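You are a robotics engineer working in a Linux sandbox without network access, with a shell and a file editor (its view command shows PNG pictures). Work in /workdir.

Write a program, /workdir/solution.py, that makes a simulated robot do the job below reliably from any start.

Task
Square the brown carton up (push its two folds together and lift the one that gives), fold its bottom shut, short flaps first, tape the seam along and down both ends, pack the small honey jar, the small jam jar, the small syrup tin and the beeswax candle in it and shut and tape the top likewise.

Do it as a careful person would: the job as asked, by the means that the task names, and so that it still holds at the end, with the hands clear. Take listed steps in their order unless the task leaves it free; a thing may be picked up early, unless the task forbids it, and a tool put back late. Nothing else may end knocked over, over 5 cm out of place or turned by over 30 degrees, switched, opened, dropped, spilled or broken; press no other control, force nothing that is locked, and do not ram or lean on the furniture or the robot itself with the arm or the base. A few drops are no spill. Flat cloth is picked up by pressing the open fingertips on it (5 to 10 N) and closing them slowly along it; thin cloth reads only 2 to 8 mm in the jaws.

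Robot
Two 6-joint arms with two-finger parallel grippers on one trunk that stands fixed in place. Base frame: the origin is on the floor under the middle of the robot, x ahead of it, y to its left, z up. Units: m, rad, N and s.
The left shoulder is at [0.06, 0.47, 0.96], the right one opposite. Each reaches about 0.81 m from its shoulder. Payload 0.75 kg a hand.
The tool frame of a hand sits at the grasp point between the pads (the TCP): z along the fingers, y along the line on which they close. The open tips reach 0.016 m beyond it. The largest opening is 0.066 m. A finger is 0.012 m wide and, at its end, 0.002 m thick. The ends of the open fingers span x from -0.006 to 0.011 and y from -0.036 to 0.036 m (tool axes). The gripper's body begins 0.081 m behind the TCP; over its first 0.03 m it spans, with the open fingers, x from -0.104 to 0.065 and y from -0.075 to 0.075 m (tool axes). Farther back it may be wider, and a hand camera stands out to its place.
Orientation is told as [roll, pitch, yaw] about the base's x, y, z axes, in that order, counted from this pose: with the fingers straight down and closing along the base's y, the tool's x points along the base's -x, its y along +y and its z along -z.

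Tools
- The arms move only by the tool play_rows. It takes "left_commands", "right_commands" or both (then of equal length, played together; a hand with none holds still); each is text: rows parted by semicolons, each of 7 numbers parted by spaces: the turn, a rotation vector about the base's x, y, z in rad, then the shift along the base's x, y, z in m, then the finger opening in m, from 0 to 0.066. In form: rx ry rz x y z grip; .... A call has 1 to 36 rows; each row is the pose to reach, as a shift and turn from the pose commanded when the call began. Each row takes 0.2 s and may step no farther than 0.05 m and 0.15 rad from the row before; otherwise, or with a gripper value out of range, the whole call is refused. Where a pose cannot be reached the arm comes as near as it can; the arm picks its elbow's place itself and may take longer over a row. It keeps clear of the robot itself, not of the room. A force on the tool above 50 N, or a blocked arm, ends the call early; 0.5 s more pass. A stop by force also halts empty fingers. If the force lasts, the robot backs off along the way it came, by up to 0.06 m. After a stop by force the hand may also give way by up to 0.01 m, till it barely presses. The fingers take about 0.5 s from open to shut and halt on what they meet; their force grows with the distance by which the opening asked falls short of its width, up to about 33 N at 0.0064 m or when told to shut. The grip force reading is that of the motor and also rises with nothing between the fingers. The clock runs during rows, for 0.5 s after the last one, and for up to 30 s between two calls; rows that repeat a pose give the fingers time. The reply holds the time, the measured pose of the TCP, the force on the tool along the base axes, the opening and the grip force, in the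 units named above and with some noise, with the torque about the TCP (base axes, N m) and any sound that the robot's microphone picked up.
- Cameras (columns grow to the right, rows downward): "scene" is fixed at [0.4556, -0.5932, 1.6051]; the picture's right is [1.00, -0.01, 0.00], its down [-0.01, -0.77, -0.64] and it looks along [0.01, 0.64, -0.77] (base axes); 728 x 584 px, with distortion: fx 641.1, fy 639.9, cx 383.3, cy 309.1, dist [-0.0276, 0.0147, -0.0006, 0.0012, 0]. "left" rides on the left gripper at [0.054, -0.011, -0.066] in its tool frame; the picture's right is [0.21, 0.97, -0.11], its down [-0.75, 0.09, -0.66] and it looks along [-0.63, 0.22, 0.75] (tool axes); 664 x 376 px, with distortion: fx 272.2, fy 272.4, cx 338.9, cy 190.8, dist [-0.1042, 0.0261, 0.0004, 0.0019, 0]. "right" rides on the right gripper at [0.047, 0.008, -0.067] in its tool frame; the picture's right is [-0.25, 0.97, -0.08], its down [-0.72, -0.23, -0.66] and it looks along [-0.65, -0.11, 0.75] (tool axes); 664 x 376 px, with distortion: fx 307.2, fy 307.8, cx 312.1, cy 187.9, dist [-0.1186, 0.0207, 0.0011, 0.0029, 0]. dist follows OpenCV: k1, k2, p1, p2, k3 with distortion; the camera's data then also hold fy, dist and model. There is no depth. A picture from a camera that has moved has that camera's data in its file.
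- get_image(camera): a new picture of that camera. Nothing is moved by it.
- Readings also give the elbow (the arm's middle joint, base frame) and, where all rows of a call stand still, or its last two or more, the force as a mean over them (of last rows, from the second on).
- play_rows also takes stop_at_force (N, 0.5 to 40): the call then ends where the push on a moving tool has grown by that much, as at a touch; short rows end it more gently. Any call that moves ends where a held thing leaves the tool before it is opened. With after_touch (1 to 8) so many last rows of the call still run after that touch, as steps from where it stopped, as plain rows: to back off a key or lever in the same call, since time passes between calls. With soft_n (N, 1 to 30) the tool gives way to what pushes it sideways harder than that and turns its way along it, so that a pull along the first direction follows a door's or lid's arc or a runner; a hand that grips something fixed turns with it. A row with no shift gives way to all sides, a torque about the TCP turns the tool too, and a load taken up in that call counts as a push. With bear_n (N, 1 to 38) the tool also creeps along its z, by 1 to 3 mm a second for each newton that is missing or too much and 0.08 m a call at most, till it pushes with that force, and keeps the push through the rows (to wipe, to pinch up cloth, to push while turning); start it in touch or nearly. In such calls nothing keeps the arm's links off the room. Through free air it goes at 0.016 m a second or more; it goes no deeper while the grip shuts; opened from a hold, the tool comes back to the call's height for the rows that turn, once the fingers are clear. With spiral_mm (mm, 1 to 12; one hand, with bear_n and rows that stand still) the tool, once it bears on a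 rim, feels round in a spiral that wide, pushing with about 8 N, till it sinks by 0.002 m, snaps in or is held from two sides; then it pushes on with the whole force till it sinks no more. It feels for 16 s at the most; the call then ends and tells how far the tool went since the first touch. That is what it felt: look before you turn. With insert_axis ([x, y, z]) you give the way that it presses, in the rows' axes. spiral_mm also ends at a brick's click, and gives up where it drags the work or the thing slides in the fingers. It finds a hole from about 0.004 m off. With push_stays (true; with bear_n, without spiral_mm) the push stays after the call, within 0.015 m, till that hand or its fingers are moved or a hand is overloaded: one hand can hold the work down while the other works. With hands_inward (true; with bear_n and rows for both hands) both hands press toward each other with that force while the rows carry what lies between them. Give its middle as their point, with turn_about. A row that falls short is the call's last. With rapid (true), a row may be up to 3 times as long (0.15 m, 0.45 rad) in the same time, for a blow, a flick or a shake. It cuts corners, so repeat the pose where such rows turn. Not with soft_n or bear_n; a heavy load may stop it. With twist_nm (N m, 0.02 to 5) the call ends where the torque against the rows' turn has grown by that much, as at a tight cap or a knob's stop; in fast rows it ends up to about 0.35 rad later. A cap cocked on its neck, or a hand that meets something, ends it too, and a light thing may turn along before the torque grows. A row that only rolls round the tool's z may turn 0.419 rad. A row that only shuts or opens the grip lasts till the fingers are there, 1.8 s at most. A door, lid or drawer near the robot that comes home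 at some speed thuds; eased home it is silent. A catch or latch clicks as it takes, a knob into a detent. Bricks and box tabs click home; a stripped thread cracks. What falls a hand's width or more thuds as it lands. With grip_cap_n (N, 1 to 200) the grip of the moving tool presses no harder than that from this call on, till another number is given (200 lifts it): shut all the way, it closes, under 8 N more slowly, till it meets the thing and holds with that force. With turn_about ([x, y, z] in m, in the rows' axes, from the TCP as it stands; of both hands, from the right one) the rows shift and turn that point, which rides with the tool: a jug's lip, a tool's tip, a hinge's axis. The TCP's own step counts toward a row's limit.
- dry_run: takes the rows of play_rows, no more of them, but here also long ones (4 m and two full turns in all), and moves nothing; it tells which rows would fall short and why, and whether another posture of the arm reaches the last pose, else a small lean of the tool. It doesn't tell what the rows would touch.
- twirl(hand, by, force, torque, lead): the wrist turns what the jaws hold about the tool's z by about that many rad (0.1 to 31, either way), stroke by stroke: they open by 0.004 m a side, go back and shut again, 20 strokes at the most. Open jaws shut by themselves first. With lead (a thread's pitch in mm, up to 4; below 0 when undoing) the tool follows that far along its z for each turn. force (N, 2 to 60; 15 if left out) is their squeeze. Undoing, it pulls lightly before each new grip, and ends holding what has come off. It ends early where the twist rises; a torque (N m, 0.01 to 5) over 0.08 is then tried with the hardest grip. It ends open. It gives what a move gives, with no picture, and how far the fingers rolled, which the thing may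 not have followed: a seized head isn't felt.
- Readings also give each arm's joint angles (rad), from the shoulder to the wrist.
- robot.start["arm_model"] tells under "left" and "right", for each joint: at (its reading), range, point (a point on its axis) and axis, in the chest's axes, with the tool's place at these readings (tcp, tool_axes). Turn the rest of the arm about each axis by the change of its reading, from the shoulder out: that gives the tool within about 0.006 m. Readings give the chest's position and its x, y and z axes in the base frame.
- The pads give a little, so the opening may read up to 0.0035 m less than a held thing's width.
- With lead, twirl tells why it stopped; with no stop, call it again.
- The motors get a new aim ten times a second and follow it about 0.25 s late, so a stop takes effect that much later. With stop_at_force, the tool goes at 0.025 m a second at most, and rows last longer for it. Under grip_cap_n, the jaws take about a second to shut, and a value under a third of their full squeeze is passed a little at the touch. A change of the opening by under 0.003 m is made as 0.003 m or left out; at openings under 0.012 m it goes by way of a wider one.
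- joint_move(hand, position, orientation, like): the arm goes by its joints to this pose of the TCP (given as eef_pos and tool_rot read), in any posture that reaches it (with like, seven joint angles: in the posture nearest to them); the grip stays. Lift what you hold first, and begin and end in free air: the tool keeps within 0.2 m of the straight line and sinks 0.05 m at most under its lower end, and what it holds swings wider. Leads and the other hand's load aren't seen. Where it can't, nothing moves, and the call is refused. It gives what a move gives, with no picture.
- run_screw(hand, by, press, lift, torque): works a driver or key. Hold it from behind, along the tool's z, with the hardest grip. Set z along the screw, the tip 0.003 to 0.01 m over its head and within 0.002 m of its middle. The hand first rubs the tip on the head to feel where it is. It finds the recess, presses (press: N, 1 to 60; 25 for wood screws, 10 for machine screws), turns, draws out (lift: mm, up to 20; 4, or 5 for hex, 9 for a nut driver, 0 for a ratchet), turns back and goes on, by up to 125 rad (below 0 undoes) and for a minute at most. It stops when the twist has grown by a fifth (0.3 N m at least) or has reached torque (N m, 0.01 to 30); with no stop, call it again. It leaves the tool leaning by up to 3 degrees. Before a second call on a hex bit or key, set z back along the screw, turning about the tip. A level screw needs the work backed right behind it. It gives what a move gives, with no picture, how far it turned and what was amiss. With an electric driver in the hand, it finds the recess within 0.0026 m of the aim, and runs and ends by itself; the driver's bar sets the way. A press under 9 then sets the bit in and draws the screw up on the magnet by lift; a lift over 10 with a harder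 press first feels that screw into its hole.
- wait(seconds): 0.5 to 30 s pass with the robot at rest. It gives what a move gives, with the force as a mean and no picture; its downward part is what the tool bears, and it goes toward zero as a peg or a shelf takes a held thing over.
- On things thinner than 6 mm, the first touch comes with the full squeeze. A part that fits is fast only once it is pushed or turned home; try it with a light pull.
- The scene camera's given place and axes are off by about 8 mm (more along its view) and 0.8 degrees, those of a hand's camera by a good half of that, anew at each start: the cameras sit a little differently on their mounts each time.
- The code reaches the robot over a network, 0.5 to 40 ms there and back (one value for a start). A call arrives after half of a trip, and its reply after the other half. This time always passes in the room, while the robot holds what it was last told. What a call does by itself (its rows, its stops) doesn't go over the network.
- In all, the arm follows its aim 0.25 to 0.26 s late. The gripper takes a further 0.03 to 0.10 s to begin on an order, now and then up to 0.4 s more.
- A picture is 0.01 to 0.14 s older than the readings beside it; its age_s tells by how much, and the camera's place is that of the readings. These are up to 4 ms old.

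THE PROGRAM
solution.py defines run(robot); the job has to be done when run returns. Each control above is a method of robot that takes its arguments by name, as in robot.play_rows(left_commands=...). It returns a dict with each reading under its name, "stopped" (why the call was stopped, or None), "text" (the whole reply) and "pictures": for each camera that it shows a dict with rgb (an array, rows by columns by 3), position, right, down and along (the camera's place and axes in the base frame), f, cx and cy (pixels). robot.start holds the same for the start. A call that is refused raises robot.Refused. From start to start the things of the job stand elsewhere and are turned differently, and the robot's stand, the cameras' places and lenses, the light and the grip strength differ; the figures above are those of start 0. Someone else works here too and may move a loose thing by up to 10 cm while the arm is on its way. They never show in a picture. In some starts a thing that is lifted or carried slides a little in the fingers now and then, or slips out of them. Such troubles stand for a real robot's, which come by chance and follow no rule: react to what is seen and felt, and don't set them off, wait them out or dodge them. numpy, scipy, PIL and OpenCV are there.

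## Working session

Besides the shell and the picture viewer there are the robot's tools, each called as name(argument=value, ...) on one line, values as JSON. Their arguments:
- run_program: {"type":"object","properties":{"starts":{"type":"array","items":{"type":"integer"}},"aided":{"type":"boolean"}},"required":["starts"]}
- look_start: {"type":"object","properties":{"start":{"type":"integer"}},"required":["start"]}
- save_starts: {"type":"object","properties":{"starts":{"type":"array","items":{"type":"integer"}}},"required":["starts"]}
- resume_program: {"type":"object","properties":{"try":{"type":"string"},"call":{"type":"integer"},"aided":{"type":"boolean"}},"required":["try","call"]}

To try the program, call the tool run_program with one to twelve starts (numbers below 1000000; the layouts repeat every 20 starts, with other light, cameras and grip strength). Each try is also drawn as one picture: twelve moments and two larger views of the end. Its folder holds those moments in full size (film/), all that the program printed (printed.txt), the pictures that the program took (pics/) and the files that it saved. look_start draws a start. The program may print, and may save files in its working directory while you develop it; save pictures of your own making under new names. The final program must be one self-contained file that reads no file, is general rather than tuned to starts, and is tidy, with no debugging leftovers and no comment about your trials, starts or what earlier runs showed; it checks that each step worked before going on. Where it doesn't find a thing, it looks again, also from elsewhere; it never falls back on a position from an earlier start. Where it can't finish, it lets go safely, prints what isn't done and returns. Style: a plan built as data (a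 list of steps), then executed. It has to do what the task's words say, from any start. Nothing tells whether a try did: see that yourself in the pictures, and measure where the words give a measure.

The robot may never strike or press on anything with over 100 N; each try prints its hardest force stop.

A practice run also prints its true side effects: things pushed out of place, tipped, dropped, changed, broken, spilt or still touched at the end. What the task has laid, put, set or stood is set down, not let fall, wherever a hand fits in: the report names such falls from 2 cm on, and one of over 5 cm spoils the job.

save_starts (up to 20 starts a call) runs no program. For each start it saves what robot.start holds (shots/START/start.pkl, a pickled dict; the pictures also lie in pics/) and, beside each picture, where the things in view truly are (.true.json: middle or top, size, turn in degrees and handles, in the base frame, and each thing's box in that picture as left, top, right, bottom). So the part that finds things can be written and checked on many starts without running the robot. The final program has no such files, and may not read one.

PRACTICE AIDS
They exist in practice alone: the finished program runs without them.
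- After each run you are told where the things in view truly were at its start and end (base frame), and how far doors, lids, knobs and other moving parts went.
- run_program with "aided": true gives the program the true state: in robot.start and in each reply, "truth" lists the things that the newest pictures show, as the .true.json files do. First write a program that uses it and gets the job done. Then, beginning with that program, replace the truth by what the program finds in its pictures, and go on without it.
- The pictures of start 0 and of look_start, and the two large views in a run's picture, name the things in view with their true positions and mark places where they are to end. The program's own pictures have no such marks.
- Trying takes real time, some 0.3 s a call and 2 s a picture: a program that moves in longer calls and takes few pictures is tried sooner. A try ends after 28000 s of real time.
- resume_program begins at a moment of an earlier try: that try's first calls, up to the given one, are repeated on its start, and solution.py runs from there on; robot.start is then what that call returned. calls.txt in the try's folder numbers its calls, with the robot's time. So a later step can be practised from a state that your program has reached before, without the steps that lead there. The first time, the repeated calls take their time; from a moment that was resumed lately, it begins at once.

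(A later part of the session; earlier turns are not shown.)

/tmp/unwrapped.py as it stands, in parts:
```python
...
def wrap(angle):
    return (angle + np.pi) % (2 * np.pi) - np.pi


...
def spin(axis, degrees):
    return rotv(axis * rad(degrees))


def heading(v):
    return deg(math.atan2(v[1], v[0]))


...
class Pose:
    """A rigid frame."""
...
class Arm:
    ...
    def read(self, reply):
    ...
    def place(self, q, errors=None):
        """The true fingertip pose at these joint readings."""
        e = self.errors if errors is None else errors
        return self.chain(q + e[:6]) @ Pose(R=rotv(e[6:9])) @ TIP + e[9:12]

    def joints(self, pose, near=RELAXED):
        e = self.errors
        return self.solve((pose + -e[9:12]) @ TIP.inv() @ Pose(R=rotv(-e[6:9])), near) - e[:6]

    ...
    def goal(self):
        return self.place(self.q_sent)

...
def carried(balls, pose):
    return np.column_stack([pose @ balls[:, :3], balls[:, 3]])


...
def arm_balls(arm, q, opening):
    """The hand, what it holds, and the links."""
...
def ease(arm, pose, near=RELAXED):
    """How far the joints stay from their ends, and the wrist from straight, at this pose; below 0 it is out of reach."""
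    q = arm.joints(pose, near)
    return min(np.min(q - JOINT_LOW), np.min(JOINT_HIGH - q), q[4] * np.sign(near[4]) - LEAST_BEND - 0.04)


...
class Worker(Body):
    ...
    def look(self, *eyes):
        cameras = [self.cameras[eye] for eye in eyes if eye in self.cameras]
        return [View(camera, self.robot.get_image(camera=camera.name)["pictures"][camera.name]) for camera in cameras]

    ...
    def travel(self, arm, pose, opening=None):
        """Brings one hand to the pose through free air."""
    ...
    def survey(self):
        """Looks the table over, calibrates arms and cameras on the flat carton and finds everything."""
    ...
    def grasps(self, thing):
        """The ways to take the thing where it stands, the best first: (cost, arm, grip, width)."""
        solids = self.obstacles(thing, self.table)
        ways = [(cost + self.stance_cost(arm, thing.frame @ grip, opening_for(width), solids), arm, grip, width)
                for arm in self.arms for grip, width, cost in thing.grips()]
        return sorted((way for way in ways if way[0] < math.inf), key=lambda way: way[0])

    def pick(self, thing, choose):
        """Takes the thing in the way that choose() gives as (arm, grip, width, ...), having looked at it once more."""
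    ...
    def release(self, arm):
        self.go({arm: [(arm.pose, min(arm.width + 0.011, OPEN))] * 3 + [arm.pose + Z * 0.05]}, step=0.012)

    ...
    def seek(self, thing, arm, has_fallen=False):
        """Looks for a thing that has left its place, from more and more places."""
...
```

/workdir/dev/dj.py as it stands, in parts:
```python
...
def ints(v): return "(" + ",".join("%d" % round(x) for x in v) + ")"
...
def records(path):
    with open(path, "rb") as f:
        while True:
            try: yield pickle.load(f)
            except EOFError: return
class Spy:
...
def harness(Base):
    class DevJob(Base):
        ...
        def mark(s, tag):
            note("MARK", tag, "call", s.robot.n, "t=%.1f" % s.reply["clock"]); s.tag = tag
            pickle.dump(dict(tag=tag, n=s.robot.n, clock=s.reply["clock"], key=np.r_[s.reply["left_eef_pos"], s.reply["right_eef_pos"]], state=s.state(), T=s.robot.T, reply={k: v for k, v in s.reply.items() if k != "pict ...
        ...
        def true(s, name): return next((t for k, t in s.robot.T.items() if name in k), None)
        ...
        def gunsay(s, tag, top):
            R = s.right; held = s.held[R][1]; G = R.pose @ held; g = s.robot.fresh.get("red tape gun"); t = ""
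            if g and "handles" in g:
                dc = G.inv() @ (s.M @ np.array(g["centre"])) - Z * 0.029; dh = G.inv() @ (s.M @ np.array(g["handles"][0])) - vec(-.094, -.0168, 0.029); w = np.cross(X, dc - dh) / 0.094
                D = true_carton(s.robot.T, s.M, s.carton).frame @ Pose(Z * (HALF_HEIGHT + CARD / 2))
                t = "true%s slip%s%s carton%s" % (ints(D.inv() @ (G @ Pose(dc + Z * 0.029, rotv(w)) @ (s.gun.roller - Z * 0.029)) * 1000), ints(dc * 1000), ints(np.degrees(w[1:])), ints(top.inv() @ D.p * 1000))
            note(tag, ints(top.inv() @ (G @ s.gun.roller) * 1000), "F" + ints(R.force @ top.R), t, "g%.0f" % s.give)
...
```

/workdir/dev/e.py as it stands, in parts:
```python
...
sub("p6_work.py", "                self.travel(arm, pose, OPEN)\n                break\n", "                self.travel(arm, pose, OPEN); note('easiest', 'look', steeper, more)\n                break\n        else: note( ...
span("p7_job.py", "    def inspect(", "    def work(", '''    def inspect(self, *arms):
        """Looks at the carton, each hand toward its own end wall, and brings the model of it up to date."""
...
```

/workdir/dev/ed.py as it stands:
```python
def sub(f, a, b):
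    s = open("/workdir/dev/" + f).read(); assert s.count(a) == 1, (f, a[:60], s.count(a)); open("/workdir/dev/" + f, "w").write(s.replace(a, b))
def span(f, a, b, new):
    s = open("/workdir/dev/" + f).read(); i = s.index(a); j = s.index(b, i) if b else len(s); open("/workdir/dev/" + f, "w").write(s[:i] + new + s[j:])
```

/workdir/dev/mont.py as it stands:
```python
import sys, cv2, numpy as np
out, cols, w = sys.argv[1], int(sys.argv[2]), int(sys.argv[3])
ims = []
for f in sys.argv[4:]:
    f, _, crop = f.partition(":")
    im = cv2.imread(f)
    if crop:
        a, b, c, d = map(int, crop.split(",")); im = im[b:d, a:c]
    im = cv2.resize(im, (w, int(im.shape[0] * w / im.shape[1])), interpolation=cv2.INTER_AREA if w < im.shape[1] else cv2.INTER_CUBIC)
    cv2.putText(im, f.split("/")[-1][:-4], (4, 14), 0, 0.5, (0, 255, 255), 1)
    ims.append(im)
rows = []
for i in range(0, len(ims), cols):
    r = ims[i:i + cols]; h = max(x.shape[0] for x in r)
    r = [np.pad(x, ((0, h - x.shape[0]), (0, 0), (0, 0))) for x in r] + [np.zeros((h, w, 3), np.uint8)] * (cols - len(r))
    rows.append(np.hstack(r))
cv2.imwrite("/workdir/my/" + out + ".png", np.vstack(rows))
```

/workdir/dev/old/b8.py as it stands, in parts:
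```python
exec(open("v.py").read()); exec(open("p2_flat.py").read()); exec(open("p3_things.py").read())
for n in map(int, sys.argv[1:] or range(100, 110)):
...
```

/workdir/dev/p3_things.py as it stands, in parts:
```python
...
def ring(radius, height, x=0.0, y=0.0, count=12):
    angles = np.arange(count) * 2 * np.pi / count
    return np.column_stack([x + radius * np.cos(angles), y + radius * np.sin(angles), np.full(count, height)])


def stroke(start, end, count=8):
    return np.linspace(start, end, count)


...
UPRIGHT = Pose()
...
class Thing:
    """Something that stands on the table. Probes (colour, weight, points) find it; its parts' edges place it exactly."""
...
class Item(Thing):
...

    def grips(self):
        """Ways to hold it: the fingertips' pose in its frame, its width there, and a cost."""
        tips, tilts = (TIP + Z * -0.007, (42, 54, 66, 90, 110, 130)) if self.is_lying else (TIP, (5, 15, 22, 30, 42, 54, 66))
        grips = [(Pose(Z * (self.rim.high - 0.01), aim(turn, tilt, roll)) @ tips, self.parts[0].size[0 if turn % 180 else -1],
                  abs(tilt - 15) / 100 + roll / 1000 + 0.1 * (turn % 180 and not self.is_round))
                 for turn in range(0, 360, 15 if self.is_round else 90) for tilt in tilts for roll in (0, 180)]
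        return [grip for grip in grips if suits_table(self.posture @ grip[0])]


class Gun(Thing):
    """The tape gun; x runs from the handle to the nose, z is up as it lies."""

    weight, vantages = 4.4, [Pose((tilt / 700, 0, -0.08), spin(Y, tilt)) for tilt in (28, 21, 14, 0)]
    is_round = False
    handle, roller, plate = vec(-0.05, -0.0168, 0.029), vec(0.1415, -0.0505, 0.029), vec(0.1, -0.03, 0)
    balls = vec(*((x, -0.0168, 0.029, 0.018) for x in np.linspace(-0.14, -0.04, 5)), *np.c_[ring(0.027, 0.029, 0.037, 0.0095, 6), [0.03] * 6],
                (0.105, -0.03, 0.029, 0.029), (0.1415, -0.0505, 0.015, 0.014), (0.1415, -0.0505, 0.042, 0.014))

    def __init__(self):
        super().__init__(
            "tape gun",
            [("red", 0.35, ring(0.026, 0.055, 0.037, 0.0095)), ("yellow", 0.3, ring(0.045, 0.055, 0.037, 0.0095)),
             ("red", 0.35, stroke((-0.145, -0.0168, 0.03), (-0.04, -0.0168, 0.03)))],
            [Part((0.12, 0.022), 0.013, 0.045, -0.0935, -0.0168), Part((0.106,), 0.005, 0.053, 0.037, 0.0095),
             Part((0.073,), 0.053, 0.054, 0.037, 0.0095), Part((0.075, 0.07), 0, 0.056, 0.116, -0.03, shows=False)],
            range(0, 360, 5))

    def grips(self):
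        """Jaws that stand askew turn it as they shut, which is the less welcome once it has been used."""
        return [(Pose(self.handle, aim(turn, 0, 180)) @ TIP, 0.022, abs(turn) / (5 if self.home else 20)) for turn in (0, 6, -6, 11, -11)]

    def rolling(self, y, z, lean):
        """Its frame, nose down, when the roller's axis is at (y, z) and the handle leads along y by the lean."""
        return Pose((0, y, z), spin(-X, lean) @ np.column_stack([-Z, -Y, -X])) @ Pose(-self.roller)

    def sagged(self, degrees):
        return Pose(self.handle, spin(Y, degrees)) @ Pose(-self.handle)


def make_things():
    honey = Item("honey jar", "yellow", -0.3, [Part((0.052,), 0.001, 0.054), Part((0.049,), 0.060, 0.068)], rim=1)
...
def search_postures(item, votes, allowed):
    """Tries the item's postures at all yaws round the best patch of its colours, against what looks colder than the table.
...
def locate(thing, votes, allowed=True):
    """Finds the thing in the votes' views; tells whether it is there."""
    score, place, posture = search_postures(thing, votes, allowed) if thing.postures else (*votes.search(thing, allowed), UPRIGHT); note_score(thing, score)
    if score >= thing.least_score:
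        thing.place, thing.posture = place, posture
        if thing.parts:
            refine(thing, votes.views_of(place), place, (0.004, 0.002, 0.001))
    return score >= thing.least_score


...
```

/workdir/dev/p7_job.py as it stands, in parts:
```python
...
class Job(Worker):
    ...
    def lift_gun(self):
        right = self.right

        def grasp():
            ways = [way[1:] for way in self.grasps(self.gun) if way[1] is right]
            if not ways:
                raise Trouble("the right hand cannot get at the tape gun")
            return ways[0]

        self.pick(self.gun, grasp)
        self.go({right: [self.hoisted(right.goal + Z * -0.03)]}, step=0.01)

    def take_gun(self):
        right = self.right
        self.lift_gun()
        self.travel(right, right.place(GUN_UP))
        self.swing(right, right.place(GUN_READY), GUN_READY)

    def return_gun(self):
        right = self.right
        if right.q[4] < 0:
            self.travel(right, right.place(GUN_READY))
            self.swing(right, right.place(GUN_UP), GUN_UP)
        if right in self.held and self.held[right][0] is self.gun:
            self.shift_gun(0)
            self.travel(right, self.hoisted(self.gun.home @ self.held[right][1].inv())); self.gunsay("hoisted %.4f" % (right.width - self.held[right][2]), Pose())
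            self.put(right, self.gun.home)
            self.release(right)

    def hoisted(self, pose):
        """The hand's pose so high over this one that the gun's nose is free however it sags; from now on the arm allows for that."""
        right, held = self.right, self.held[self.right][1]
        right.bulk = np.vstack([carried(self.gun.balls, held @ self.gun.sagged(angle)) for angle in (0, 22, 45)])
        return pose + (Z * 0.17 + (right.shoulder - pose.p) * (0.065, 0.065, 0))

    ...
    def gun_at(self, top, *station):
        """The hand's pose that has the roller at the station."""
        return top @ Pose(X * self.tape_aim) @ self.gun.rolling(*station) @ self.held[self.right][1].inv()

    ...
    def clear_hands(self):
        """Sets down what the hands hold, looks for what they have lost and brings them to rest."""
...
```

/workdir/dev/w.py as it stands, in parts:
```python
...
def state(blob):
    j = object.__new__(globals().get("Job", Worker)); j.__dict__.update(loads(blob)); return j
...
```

View /workdir/my/a.png

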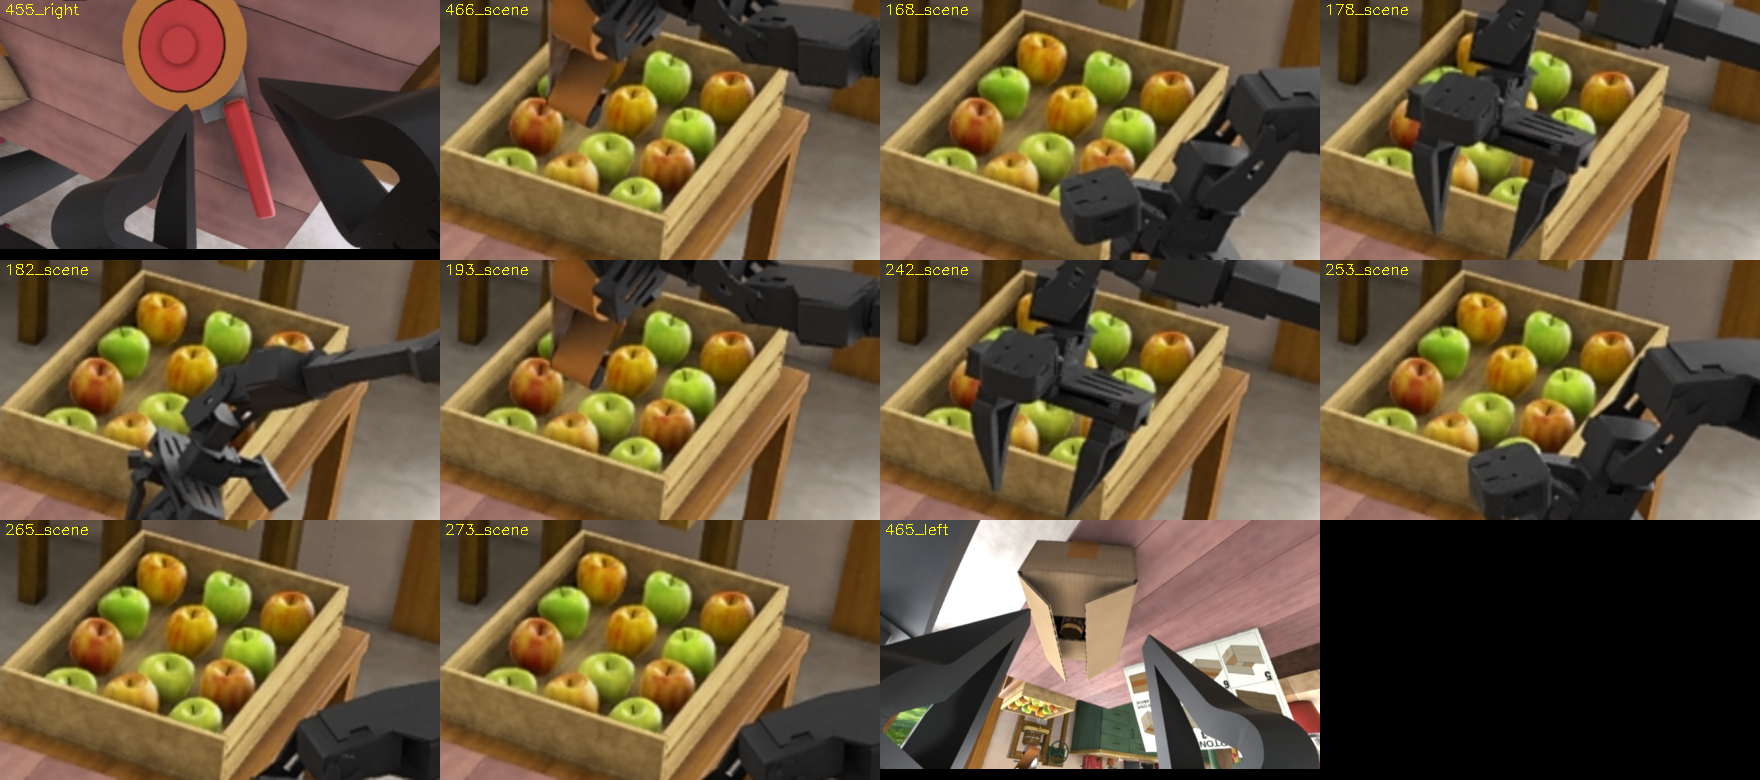

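resume_program(try="145_start978", call=431)

```text
start 978: the program ran to its end; ended at 896 s after 2 calls; force stops 0; side effects: gift tape gun is still touched; picture: runs/147_start978/film.png
truly, at the start (base frame, m): brown carton middle [0.432, 0.033, 0.738], turned -85.0 degrees; small honey jar middle [0.64, 0.285, 0.771], turned -42.0 degrees; brown carton inside top [0.388, 0.029, 0.825], turned -85.0 degrees; small jam jar middle [0.405, -0.379, 0.768], turned -94.0 degrees; small syrup tin middle [0.581, -0.296, 0.772], turned 60.0 degrees; beeswax candle middle [0.412, 0.337, 0.765], turned 126.0 degrees; brown carton left wall middle [0.429, 0.068, 0.745], turned to 2.0 degrees (shut 90.0, open 0.0); brown carton left bottom flap middle [0.339, 0.06, 0.745], turned to 0.0 degrees (shut 90.0, open 0.0); brown carton front bottom flap middle [0.339, 0.024, 0.738], turned to 0.0 degrees (shut 90.0, open 0.0); brown carton left top flap middle [0.519, 0.076, 0.745], turned to 0.0 degrees (shut 90.0, open 0.0); brown carton front top flap middle [0.526, 0.041, 0.738], turned to 0.0 degrees (shut 90.0, open 0.0); brown carton back bottom flap middle [0.354, -0.145, 0.748], turned to 0.0 degrees (shut 90.0, open 0.0); brown carton back wall middle [0.448, -0.136, 0.748], turned to 178.0 degrees (shut 90.0, open 0.0); brown carton back top flap middle [0.541, -0.128, 0.748], turned to 0.0 degrees (shut 90.0, open 0.0)
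truly, at the end (base frame, m): brown carton middle [0.467, -0.008, 0.789], turned -46.0 degrees; small honey jar middle [0.501, -0.086, 0.778], turned -3.0 degrees; brown carton inside top [0.404, -0.069, 0.744], turned -46.0 degrees; small syrup tin middle [0.429, -0.046, 0.776], turned 44.0 degrees; beeswax candle middle [0.37, -0.084, 0.769], turned -41.0 degrees; red tape gun middle [0.598, -0.522, 1.169], turned -73.0 degrees; brown carton left top flap middle [0.35, -0.012, 0.837], turned to 87.8 degrees (shut 90.0, open 0.0); brown carton left wall middle [0.32, 0.018, 0.789], turned to 89.5 degrees (shut 90.0, open 0.0); brown carton front top flap middle [0.442, -0.032, 0.866], turned to 53.0 degrees (shut 90.0, open 0.0); brown carton back top flap middle [0.364, -0.109, 0.87], turned to 44.9 degrees (shut 90.0, open 0.0); brown carton left bottom flap middle [0.35, -0.012, 0.742], turned to 89.7 degrees (shut 90.0, open 0.0); brown carton back wall middle [0.343, -0.13, 0.789], turned to 90.5 degrees (shut 90.0, open 0.0); brown carton front bottom flap middle [0.435, -0.038, 0.738], turned to 90.0 degrees (shut 90.0, open 0.0); brown carton back bottom flap middle [0.374, -0.1, 0.738], turned to 90.0 degrees (shut 90.0, open 0.0)
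truly, parts that move: brown carton left wall turns from 90 (shut) to 0 (open) degrees: 2 at the start, 2 to 98.8 on the way, 89.5 at the end; brown carton left bottom flap turns from 90 (shut) to 0 (open) degrees: 0 at the start, 0 to 148.4 on the way, 89.7 at the end; brown carton front bottom flap turns from 90 (shut) to 0 (open) degrees: 0 at the start, -1.2 to 90.3 on the way, 90 at the end; brown carton left top flap turns from 90 (shut) to 0 (open) degrees: 0 at the start, 0 to 148.8 on the way, 87.8 at the end; brown carton front top flap turns from 90 (shut) to 0 (open) degrees: 0 at the start, -12.1 to 90.3 on the way, 53 at the end; brown carton back bottom flap turns from 90 (shut) to 0 (open) degrees: 0 at the start, -0.7 to 90.3 on the way, 90 at the end; brown carton back wall turns from 90 (shut) to 0 (open) degrees: 178 at the start, 81.2 to 178 on the way, 90.5 at the end; brown carton back top flap turns from 90 (shut) to 0 (open) degrees: 0 at the start, -11.1 to 90.3 on the way, 44.9 at the end
{'right_eef_pos': [0.597, -0.4681, 1.2093], 'right_tool_rot': [-1.733, -1.07, 1.717], 'right_contact_force': [10.5, 1.5, -4.0], 'right_moment': [0.25, 0.3, -0.02], 'right_grip_width': 0.0218, 'right_gripper_force': 32.8, 'right_joint angles': [0.003, -0.045, 0.0, 1.848, -0.002, -0.307, -0.494], 'right_elbow': [0.106, -0.4701, 1.2622]}
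```

```bash
cd /workdir/dev; ls ../runs | tail -3; ls ../runs/147_start978/pics | tail -6; python3 mont.py a 2 660 $(ls ../runs/147_start978/pics/*_right.png | tail -1) $(ls ../runs/147_start978/pics/*_scene.png | tail -1)
```

```text
145_start979
146_start973
147_start978
479_scene.json
479_scene.png
480_right.json
480_right.png
481_scene.json
481_scene.png
```

View /workdir/my/a.png

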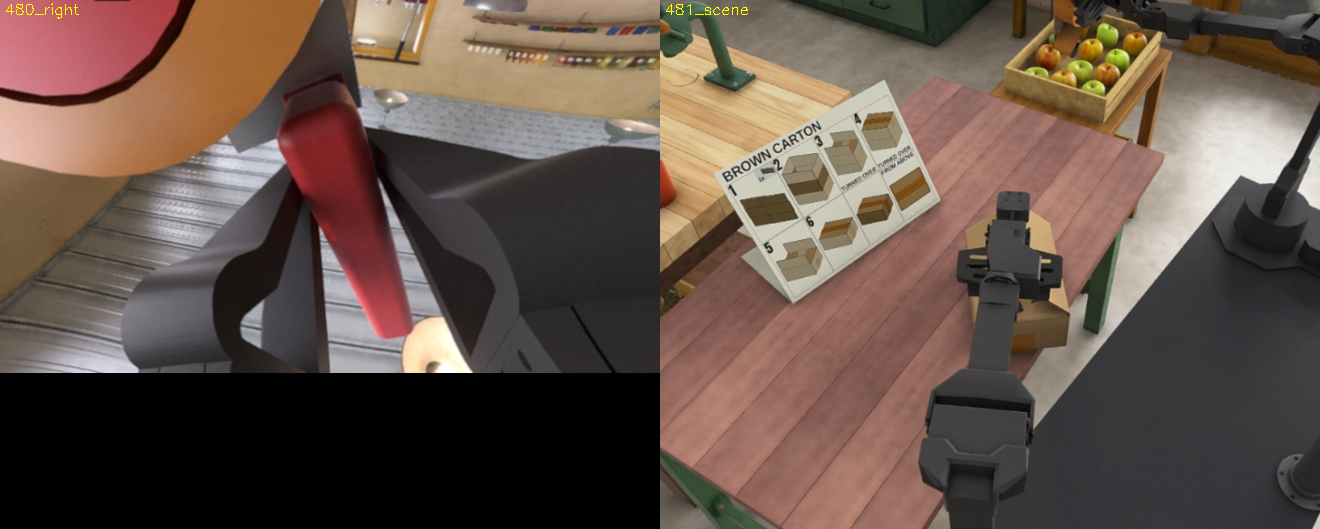

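```bash
cd /workdir/dev
cat > e1.py <<'E'
from ed import *
sub("p3_things.py","""    def grips(self):
        \"\"\"Ways to hold it""","""    def search(self, votes, allowed):
        return search_postures(self, votes, allowed)

    def grips(self):
        \"\"\"Ways to hold it""")
sub("p3_things.py","search_postures(thing, votes, allowed) if thing.postures","thing.search(votes, allowed) if thing.postures")
sub("p3_things.py","""    handle, roller, plate = vec(-0.05, -0.0168, 0.029), vec(0.1415, -0.0505, 0.029), vec(0.1, -0.03, 0)
""","""    handle, tail = vec(-0.05, -0.0168, 0.029), vec(-0.11, -0.0168, 0.029)
    roller, plate = vec(0.1415, -0.0505, 0.029), vec(0.1, -0.03, 0)
""")
span("p3_things.py","            range(0, 360, 5))\n","    def rolling",'''            range(0, 360, 5))
        underside = Thing(self.name, [("red", 0.5, stroke((-0.145, 0.0168, 0.03), (-0.075, 0.0168, 0.03))),
                                      ("yellow", 0.5, ring(0.045, 0.055, 0.037, -0.0095, 24)[15:22]),
                                      ("red", -0.4, stroke((-0.04, 0.02, 0.055), (0.06, 0.02, 0.055)))], yaws=self.yaws)
        self.landings = {UPRIGHT: self, Pose(Z * 0.058, spin(X, 180)): underside}

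    def search(self, votes, allowed):
        return max(((*votes.search(self.landings[posture], allowed), posture) for posture in self.postures), key=lambda found: found[0])

    def grips(self):
        """Jaws that stand askew turn it as they shut, which is the less welcome once it has been used."""
        return [(Pose(self.tail if self.is_lying else self.handle, self.posture.R @ aim(turn, 0, 180)) @ TIP, 0.022,
                 abs(turn) / (5 if self.home else 20)) for turn in (0, 6, -6, 11, -11)]

''')
sub("p7_job.py","""        self.pick(self.gun, grasp)
        self.go({right: [self.hoisted(right.goal + Z * -0.03)]}, step=0.01)
""",'''        self.pick(self.gun, grasp)
        if self.gun.is_lying:
            self.turn_gun_up()
            self.pick(self.gun, grasp)
        self.go({right: [self.hoisted(right.goal + Z * -0.03)]}, step=0.01)

    def turn_gun_up(self):
        """Lifts the upturned gun by its tail till it hangs along the fingers, rolls it half round and lays it down at home, nose first."""
        right, gun = self.right, self.gun
        held, nose = (Pose(gun.tail, aim(0, 45)) @ TIP).inv(), X * 0.15
        self.held[right] = gun, held, self.held[right][2]
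        self.go({right: [right.goal + (Z * 0.25 + (right.shoulder - right.goal.p) * (0.15, 0.15, 0))]}, step=0.015); self.look("scene")
        right.bulk = carried(gun.balls, Pose(R=spin(Y, -45)) @ held); note("hang", right.bulk[-1])
        high, *arc = (gun.home @ Pose(nose + spin(Y, angle) @ (gun.tail - nose) - gun.tail) @ held.inv() for angle in (68, 55, 40, 20))
        q = right.joints(high + Z * 0.07)
        self.travel(right, right.place(np.r_[q[:5], np.clip(wrap(q[5] + np.pi), -2.9, 2.9)])); self.look("scene")
        self.go({right: [right.place(q)]}, by_joints=True); self.look("scene")
        self.go({right: [high, *arc]}, step=0.012); self.look("scene")
        self.put(right, gun.home)
        self.release(right)
''')
E
PYTHONPATH=. python3 e1.py
cat > t6.py <<'E'
exec(open("/workdir/dev/w.py").read())
def note(*a): pass
G=Gun(); held=(Pose(G.tail, aim(0, 45)) @ TIP).inv(); print(carried(G.balls, Pose(R=spin(Y, -45)) @ held)[-1], carried(G.balls, Pose(R=spin(Y, 45)) @ held)[-1])
seen={}
for f in sorted(glob.glob("/workdir/runs/1*_start*/marks.pkl")):
    n=int(f.split("/")[-2].split("start")[1])
    try: seen[n%20]=state(next(records(f))["state"])
    except Exception: pass
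for n,j in sorted(seen.items()):
    if j.gun.place is None: continue
    home=j.gun.home or j.gun.frame; R=j.right; nose=X*.15; out=""
    for tilt in (45,30):
        held=(Pose(G.tail, aim(0, tilt)) @ TIP).inv()
        P=[home @ Pose(nose + spin(Y, a) @ (G.tail - nose) - G.tail) @ held.inv() for a in (68,55,40,20,0)]; P=[P[0]+Z*.07]+P
        out+=" "+ints([ease(R,p)*100 for p in P])+"g%d"%(1000*min(gap(arm_balls(R,R.joints(p),.022),[STAND]) for p in P))
    print(n,ints(home.p[:2]*100),int(heading(home.R[:,0])),out)
E
python3 t6.py
```

```text
[-0.242 -0.034 -0.026  0.014] [-0.026 -0.034  0.242  0.014]
0 (64,-36) 27  (30,50,39,23,12,18)g217 (-12,-12,56,56,29,8)g247
1 (51,-49) -28  (55,37,33,31,36,4)g82 (88,67,56,43,25,18)g124
2 (36,-52) -56  (73,56,63,50,41,-8)g-1 (87,65,66,59,44,20)g7
3 (58,-31) 22  (61,39,23,6,-1,8)g154 (25,55,64,43,14,-8)g201
4 (49,-41) 15  (48,27,17,6,12,0)g67 (88,66,53,37,9,5)g101
5 (39,-54) -35  (49,28,29,33,22,9)g-3 (78,55,50,41,23,5)g11
6 (59,-35) -24  (76,61,55,51,46,45)g148 (42,61,77,64,46,30)g196
7 (51,-48) -63  (95,80,84,85,74,50)g159 (89,88,86,80,68,53)g166
9 (48,-53) -53  (77,60,62,64,62,39)g108 (98,77,72,65,51,35)g118
10 (42,-48) -15  (46,23,18,14,19,2)g10 (81,58,50,36,11,1)g24
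11 (39,-53) -9  (40,15,9,-3,7,-8)g-12 (76,53,45,31,0,-2)g-5
12 (60,-53) 54  (47,54,60,61,51,33)g230 (-12,45,57,61,55,39)g250
13 (50,-50) -40  (63,47,47,47,48,18)g97 (90,69,62,52,37,25)g119
14 (42,-42) -1  (32,9,1,-8,14,5)g6 (70,46,37,22,-8,-14)g21
15 (60,-53) -39  (76,59,52,46,42,44)g185 (42,61,76,61,42,27)g218
16 (55,-40) 0  (47,26,12,-4,6,-9)g101 (75,68,52,33,3,-4)g152
17 (55,-53) -23  (57,37,26,16,21,8)g114 (78,77,61,43,18,8)g163
18 (58,-48) 46  (73,70,74,72,67,51)g207 (44,62,74,78,63,48)g229
19 (45,-52) 41  (87,72,76,77,72,37)g84 (93,84,80,74,62,46)g96
```

```bash
cd /workdir/dev; cat > e1.py <<'E'
from ed import *
span("p7_job.py","        held, nose = (Pose(gun.tail","        q = right.joints(high",'''        held, nose = (Pose(gun.tail, DOWN) @ TIP).inv(), X * 0.15
        self.held[right], right.bulk = (gun, held, self.held[right][2]), carried(gun.balls, Pose(R=spin(Y, 90)) @ held)
        self.go({right: [right.goal + (Z * 0.25 + (right.shoulder - right.goal.p) * (0.2, 0.2, 0))]}, step=0.015); self.look("scene")
        high, *arc = (gun.home @ Pose(nose + spin(Y, angle) @ (gun.tail - nose), aim(0, tilt)) @ TIP
                      for angle, tilt in ((68, 42), (55, 30), (40, 15), (20, 0)))
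''')
E
PYTHONPATH=. python3 e1.py
python3 - <<'E'
s=open("t6.py").read()
i=s.index("    for tilt in (45,30)"); j=s.index("        out+=")
s=s[:i]+"    if 1:\n        P=[home @ Pose(nose + spin(Y, a) @ (G.tail - nose), aim(0,t)) @ TIP for a,t in ((68,42),(55,30),(40,15),(20,0),(0,0))]; P=[P[0]+Z*.07]+P\n"+s[j:]
open("t6.py","w").write(s.replace("out)","out,end=' | ')"))
E
python3 t6.py
cat > x.py <<'E'
def run(robot):
    j = harness(Job)(robot); j.survey(); j.mark("survey"); R = j.right
    rng = np.random.default_rng(int(abs(j.level) * 1e6))
    for k in range(4):
        try:
            j.take_gun()
            j.travel(R, j.gun_at(Pose((0.42, -0.33, j.level + 0.1), spin(Z, 15)), 0, 0.09, rng.uniform(10, 40)))
            try: j.go({R: [0.05] * 4})
            except Trouble as e: pass
            j.clear_hands(); g = j.true("tape gun")
            print(k, "found", "UP" if not j.gun.is_lying else "OVER", "%.2f" % j.gun.score, ints(j.gun.place * (1000, 1000, 0, 57.3)), "true", ints(j.M @ np.array(g["centre"]) * 1000 - Z * j.level * 1000), g["yaw"])
        except Trouble as e:
            g = j.true("tape gun"); print(k, "TROUBLE", [f.name for f in traceback.extract_tb(e.__traceback__)][1:], e, ints(j.M @ np.array(g["centre"]) * 1000 - Z * j.level * 1000), g["yaw"]); return
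    j.lift_gun(); j.return_gun(); print("returned")
E
./mkx x.py
```

```text
[-0.242 -0.034 -0.026  0.014] [-0.026 -0.034  0.242  0.014]
0 (64,-36) 27  (11,46,56,58,52,46)g282 | 1 (51,-49) -28  (61,42,56,70,72,42)g158 | 2 (36,-52) -56  (75,56,66,68,53,13)g36 | 3 (58,-31) 22  (70,48,64,77,69,59)g239 | 4 (49,-41) 15  (56,34,53,71,75,43)g133 | 5 (39,-54) -35  (54,33,50,64,60,20)g51 | 6 (59,-35) -24  (73,66,77,77,69,57)g232 | 7 (51,-48) -63  (97,81,86,84,71,46)g188 | 9 (48,-53) -53  (80,63,72,78,72,42)g147 | 10 (42,-48) -15  (53,30,50,67,66,28)g56 | 11 (39,-53) -9  (47,23,45,63,63,22)g28 | 12 (60,-53) 54  (40,53,57,57,50,39)g275 | 13 (50,-50) -40  (68,50,62,72,69,39)g154 | 14 (42,-42) -1  (40,16,37,55,56,17)g53 | 15 (60,-53) -39  (73,64,76,77,69,57)g253 | 16 (55,-40) 0  (55,34,52,71,77,48)g190 | 17 (55,-53) -23  (65,44,61,79,83,56)g196 | 18 (58,-48) 46  (71,69,74,73,65,53)g261 | 19 (45,-52) 41  (90,73,80,83,73,45)g132 | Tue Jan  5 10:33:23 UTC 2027
```

run_program(starts=[18,6,12], aided=true)

```text
start 18: the program crashed; ended at 132 s after 77 calls; force stops 0; side effects: none; picture: runs/148_start18/film.png
truly, at the start (base frame, m): brown carton middle [0.432, 0.033, 0.738], turned -85.0 degrees; small honey jar middle [0.64, 0.285, 0.771], turned -42.0 degrees; brown carton inside top [0.388, 0.029, 0.825], turned -85.0 degrees; small jam jar middle [0.405, -0.379, 0.768], turned -94.0 degrees; small syrup tin middle [0.581, -0.296, 0.772], turned 60.0 degrees; beeswax candle middle [0.412, 0.337, 0.765], turned 126.0 degrees; brown carton back bottom flap middle [0.354, -0.145, 0.748], turned to 0.0 degrees (shut 90.0, open 0.0); brown carton left bottom flap middle [0.339, 0.06, 0.745], turned to 0.0 degrees (shut 90.0, open 0.0); brown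 carton back wall middle [0.448, -0.136, 0.748], turned to 178.0 degrees (shut 90.0, open 0.0); brown carton front bottom flap middle [0.339, 0.024, 0.738], turned to 0.0 degrees (shut 90.0, open 0.0); brown carton left wall middle [0.429, 0.068, 0.745], turned to 2.0 degrees (shut 90.0, open 0.0); brown carton back top flap middle [0.541, -0.128, 0.748], turned to 0.0 degrees (shut 90.0, open 0.0); brown carton left top flap middle [0.519, 0.076, 0.745], turned to 0.0 degrees (shut 90.0, open 0.0); brown carton front top flap middle [0.526, 0.041, 0.738], turned to 0.0 degrees (shut 90.0, open 0.0)
truly, at the end (base frame, m): brown carton middle [0.432, 0.033, 0.738], turned -85.0 degrees; small honey jar middle [0.64, 0.285, 0.771], turned -42.0 degrees; brown carton inside top [0.388, 0.029, 0.825], turned -85.0 degrees; small jam jar middle [0.386, -0.379, 0.768], turned -84.0 degrees; small syrup tin middle [0.581, -0.296, 0.772], turned 60.0 degrees; beeswax candle middle [0.412, 0.337, 0.765], turned 126.0 degrees; red tape gun middle [0.561, -0.49, 0.766], turned 71.0 degrees; apple middle [0.673, -0.79, 0.735], turned 102.0 degrees; apple middle [0.766, -0.782, 0.738], turned 102.0 degrees; brown carton right wall middle [0.451, -0.172, 0.741], turned to 2.0 degrees (shut 90.0, open 0.0); brown carton right bottom flap middle [0.361, -0.179, 0.741], turned to -0.0 degrees (shut 90.0, open 0.0); brown carton back wall middle [0.448, -0.136, 0.748], turned to 178.0 degrees (shut 90.0, open 0.0); brown carton back top flap middle [0.541, -0.128, 0.748], turned to 0.0 degrees (shut 90.0, open 0.0); apple middle [0.683, -0.889, 0.738], turned 172.0 degrees; apple middle [0.847, -0.759, 0.731], turned 36.0 degrees
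truly, parts that move: brown carton back bottom flap turns from 90 (shut) to 0 (open) degrees: 0 at the start, 0 to 0 on the way, 0 at the end; brown carton left bottom flap turns from 90 (shut) to 0 (open) degrees: 0 at the start, 0 to 0 on the way, 0 at the end; brown carton back wall turns from 90 (shut) to 0 (open) degrees: 178 at the start, 178 to 178 on the way, 178 at the end; brown carton front bottom flap turns from 90 (shut) to 0 (open) degrees: 0 at the start, 0 to 0 on the way, 0 at the end; brown carton left wall turns from 90 (shut) to 0 (open) degrees: 2 at the start, 2 to 2 on the way, 2 at the end; brown carton back top flap turns from 90 (shut) to 0 (open) degrees: 0 at the start, 0 to 0 on the way, 0 at the end; brown carton left top flap turns from 90 (shut) to 0 (open) degrees: 0 at the start, 0 to 0 on the way, 0 at the end; brown carton front top flap turns from 90 (shut) to 0 (open) degrees: 0 at the start, 0 to 0 on the way, 0 at the end
Traceback (most recent call last):
  File "solution.py", line 2532, in run
    j.clear_hands(); g = j.true("tape gun")
    ~~~~~~~~~~~~~^^
  File "solution.py", line 2327, in clear_hands
    self.return_gun()
    ~~~~~~~~~~~~~~~^^
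  File "solution.py", line 2020, in return_gun
    self.travel(right, self.hoisted(self.gun.home @ self.held[right][1].inv())); self.gunsay("hoisted %.4f" % (right.width - self.held[right][2]), Pose())
                                                                                 ~~~~~~~~~~~^^^^^^^^^^^^^^^^^^^^^^^^^^^^^^^^^^^^^^^^^^^^^^^^^^^^^^^^^^^^^^
  File "solution.py", line 2488, in gunsay
    D = true_carton(s.robot.T, s.M, s.carton).frame @ Pose(Z * (HALF_HEIGHT + CARD / 2))
        ~~~~~~~~~~~^^^^^^^^^^^^^^^^^^^^^^^^^^
  File "solution.py", line 2428, in true_carton
    k = {n: M @ np.array(T[n + " wall"]["centre"]) for n in ("left", "right", "back")}; c = (k["left"] + k["right"]) / 2; F = like.frame
                                                                                                                              ^^^^^^^^^^
AttributeError: 'NoneType' object has no attribute 'frame'

start 6: the program ran to its end; ended at 171 s after 100 calls; force stops 0; side effects: gift tape gun on the floor; picture: runs/148_start6/film.png
truly, at the start (base frame, m): small honey jar middle [0.679, -0.189, 0.773], turned 143.0 degrees; brown carton inside top [0.4, 0.122, 0.827], turned -86.0 degrees; small jam jar middle [0.532, -0.221, 0.77], turned 24.0 degrees; small syrup tin middle [0.412, 0.323, 0.774], turned 88.0 degrees; beeswax candle middle [0.334, 0.426, 0.768], turned -19.0 degrees; brown carton left bottom flap middle [0.352, 0.153, 0.747], turned to 0.0 degrees (shut 90.0, open 0.0); brown carton front bottom flap middle [0.351, 0.118, 0.74], turned to 0.0 degrees (shut 90.0, open 0.0); brown carton left wall middle [0.442, 0.16, 0.747], turned to 2.0 degrees (shut 90.0, open 0.0); brown carton left top flap middle [0.532, 0.166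, 0.747], turned to 0.0 degrees (shut 90.0, open 0.0); brown carton back bottom flap middle [0.363, -0.051, 0.75], turned to 0.0 degrees (shut 90.0, open 0.0); brown carton front top flap middle [0.538, 0.131, 0.74], turned to 0.0 degrees (shut 90.0, open 0.0); brown carton back wall middle [0.457, -0.045, 0.75], turned to 178.0 degrees (shut 90.0, open 0.0); apple middle [0.678, -0.689, 0.735], turned 149.0 degrees; brown carton right bottom flap middle [0.369, -0.086, 0.743], turned to -0.0 degrees (shut 90.0, open 0.0)
truly, at the end (base frame, m): brown carton middle [0.445, 0.125, 0.74], turned -86.0 degrees; small honey jar middle [0.679, -0.189, 0.773], turned 143.0 degrees; brown carton inside top [0.4, 0.122, 0.827], turned -86.0 degrees; small jam jar middle [0.532, -0.221, 0.77], turned 24.0 degrees; small syrup tin middle [0.412, 0.323, 0.774], turned 88.0 degrees; beeswax candle middle [0.334, 0.426, 0.768], turned -19.0 degrees; brown carton left bottom flap middle [0.352, 0.153, 0.747], turned to 0.0 degrees (shut 90.0, open 0.0); brown carton left wall middle [0.442, 0.16, 0.747], turned to 2.0 degrees (shut 90.0, open 0.0)
truly, parts that move: brown carton left bottom flap turns from 90 (shut) to 0 (open) degrees: 0 at the start, 0 to 0 on the way, 0 at the end; brown carton front bottom flap turns from 90 (shut) to 0 (open) degrees: 0 at the start, 0 to 0 on the way, 0 at the end; brown carton left wall turns from 90 (shut) to 0 (open) degrees: 2 at the start, 2 to 2 on the way, 2 at the end; brown carton left top flap turns from 90 (shut) to 0 (open) degrees: 0 at the start, 0 to 0 on the way, 0 at the end; brown carton back bottom flap turns from 90 (shut) to 0 (open) degrees: 0 at the start, 0 to 0 on the way, 0 at the end; brown carton front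 top flap turns from 90 (shut) to 0 (open) degrees: 0 at the start, 0 to 0 on the way, 0 at the end; brown carton back wall turns from 90 (shut) to 0 (open) degrees: 178 at the start, 178 to 178 on the way, 178 at the end; brown carton right bottom flap turns from 90 (shut) to 0 (open) degrees: -0 at the start, -0 to -0 on the way, -0 at the end
0 found UP 0.91 (581,-351,0,-24) true (419,-321,338) -72.0
1 TROUBLE ['take_gun', 'lift_gun', 'pick', 'pick', 'seek'] the tape gun is not to be seen (419,-321,338) -72.0

start 12: the program ran to its end; ended at 169 s after 100 calls; force stops 0; side effects: gift tape gun on the floor; picture: runs/148_start12/film.png
truly, at the start (base frame, m): brown carton middle [0.47, -0.013, 0.735], turned -87.0 degrees; small honey jar middle [0.598, 0.182, 0.767], turned -10.0 degrees; brown carton inside top [0.426, -0.016, 0.822], turned -87.0 degrees; small jam jar middle [0.678, -0.378, 0.764], turned 4.0 degrees; small syrup tin middle [0.472, -0.345, 0.769], turned -77.0 degrees; beeswax candle middle [0.684, 0.157, 0.763], turned -61.0 degrees; brown carton left bottom flap middle [0.378, 0.016, 0.742], turned to 0.0 degrees (shut 90.0, open 0.0); brown carton left wall middle [0.468, 0.022, 0.742], turned to 2.0 degrees (shut 90.0, open 0.0); brown carton front bottom flap middle [0.377, -0.019, 0.735], turned to 0.0 degrees (shut 90.0, open 0.0); brown carton left top flap middle [0.558, 0.027, 0.742], turned to 0.0 degrees (shut 90.0, open 0.0); brown carton front top flap middle [0.564, -0.008, 0.735], turned to 0.0 degrees (shut 90.0, open 0.0); brown carton back bottom flap middle [0.387, -0.189, 0.745], turned to 0.0 degrees (shut 90.0, open 0.0); brown carton back wall middle [0.48, -0.183, 0.745], turned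 to 178.0 degrees (shut 90.0, open 0.0); brown carton back top flap middle [0.574, -0.177, 0.745], turned to 0.0 degrees (shut 90.0, open 0.0)
truly, at the end (base frame, m): brown carton middle [0.47, -0.013, 0.735], turned -87.0 degrees; small honey jar middle [0.598, 0.182, 0.767], turned -10.0 degrees; brown carton inside top [0.425, -0.016, 0.822], turned -87.0 degrees; small jam jar middle [0.678, -0.378, 0.764], turned 4.0 degrees; small syrup tin middle [0.493, -0.354, 0.769], turned -95.0 degrees; beeswax candle middle [0.684, 0.157, 0.763], turned -61.0 degrees; brown carton back bottom flap middle [0.386, -0.188, 0.745], turned to 0.4 degrees (shut 90.0, open 0.0); brown carton back wall middle [0.48, -0.183, 0.745], turned to 178.0 degrees (shut 90.0, open 0.0)
truly, parts that move: brown carton left bottom flap turns from 90 (shut) to 0 (open) degrees: 0 at the start, -0.1 to 0 on the way, -0.1 at the end; brown carton left wall turns from 90 (shut) to 0 (open) degrees: 2 at the start, 2 to 2 on the way, 2 at the end; brown carton front bottom flap turns from 90 (shut) to 0 (open) degrees: 0 at the start, 0 to 0.4 on the way, 0.4 at the end; brown carton left top flap turns from 90 (shut) to 0 (open) degrees: 0 at the start, 0 to 0 on the way, 0 at the end; brown carton front top flap turns from 90 (shut) to 0 (open) degrees: 0 at the start, 0 to 0 on the way, 0 at the end; brown carton back bottom flap turns from 90 (shut) to 0 (open) degrees: 0 at the start, 0 to 0.4 on the way, 0.4 at the end; brown carton back wall turns from 90 (shut) to 0 (open) degrees: 178 at the start, 178 to 178 on the way, 178 at the end; brown carton back top flap turns from 90 (shut) to 0 (open) degrees: 0 at the start, 0 to 0.2 on the way, 0.2 at the end
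0 found UP 0.92 (588,-524,0,55) true (422,-328,343) -70.0
1 TROUBLE ['take_gun', 'lift_gun', 'pick', 'pick', 'seek'] the tape gun is not to be seen (422,-328,343) -70.0
```

```bash
cd /workdir/dev; sed -i 's/if g and "handles" in g:/if g and "handles" in g and s.carton:/' dj.py
cat > x.py <<'E'
def run(robot):
    j = harness(Job)(robot); j.survey(); j.mark("survey"); R = j.right; G = j.gun; home = G.frame
    def tell(k):
        g = j.true("tape gun"); print(k, "UP" if not G.is_lying else "OVER", "%.2f" % G.score, ints(G.place * (1000, 1000, 0, 57.3)), "true", ints(j.M @ np.array(g["centre"]) * 1000 - Z * j.level * 1000), g["yaw"])
    tell("home"); G.handle = G.tail
    j.pick(G, lambda: [w[1:] for w in j.grasps(G) if w[1] is R][0]); del G.handle
    G.home = home @ Pose(R=spin(Z, -20)); j.turn_gun_up(); G.home = home
    j.seek(G, R, has_fallen=True); G.is_astray = True; tell("flipped"); j.mark("over")
    j.lift_gun(); j.return_gun(); j.seek(G, R, has_fallen=True); tell("back")
E
./mkx x.py
```

```text
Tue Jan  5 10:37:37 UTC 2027
```

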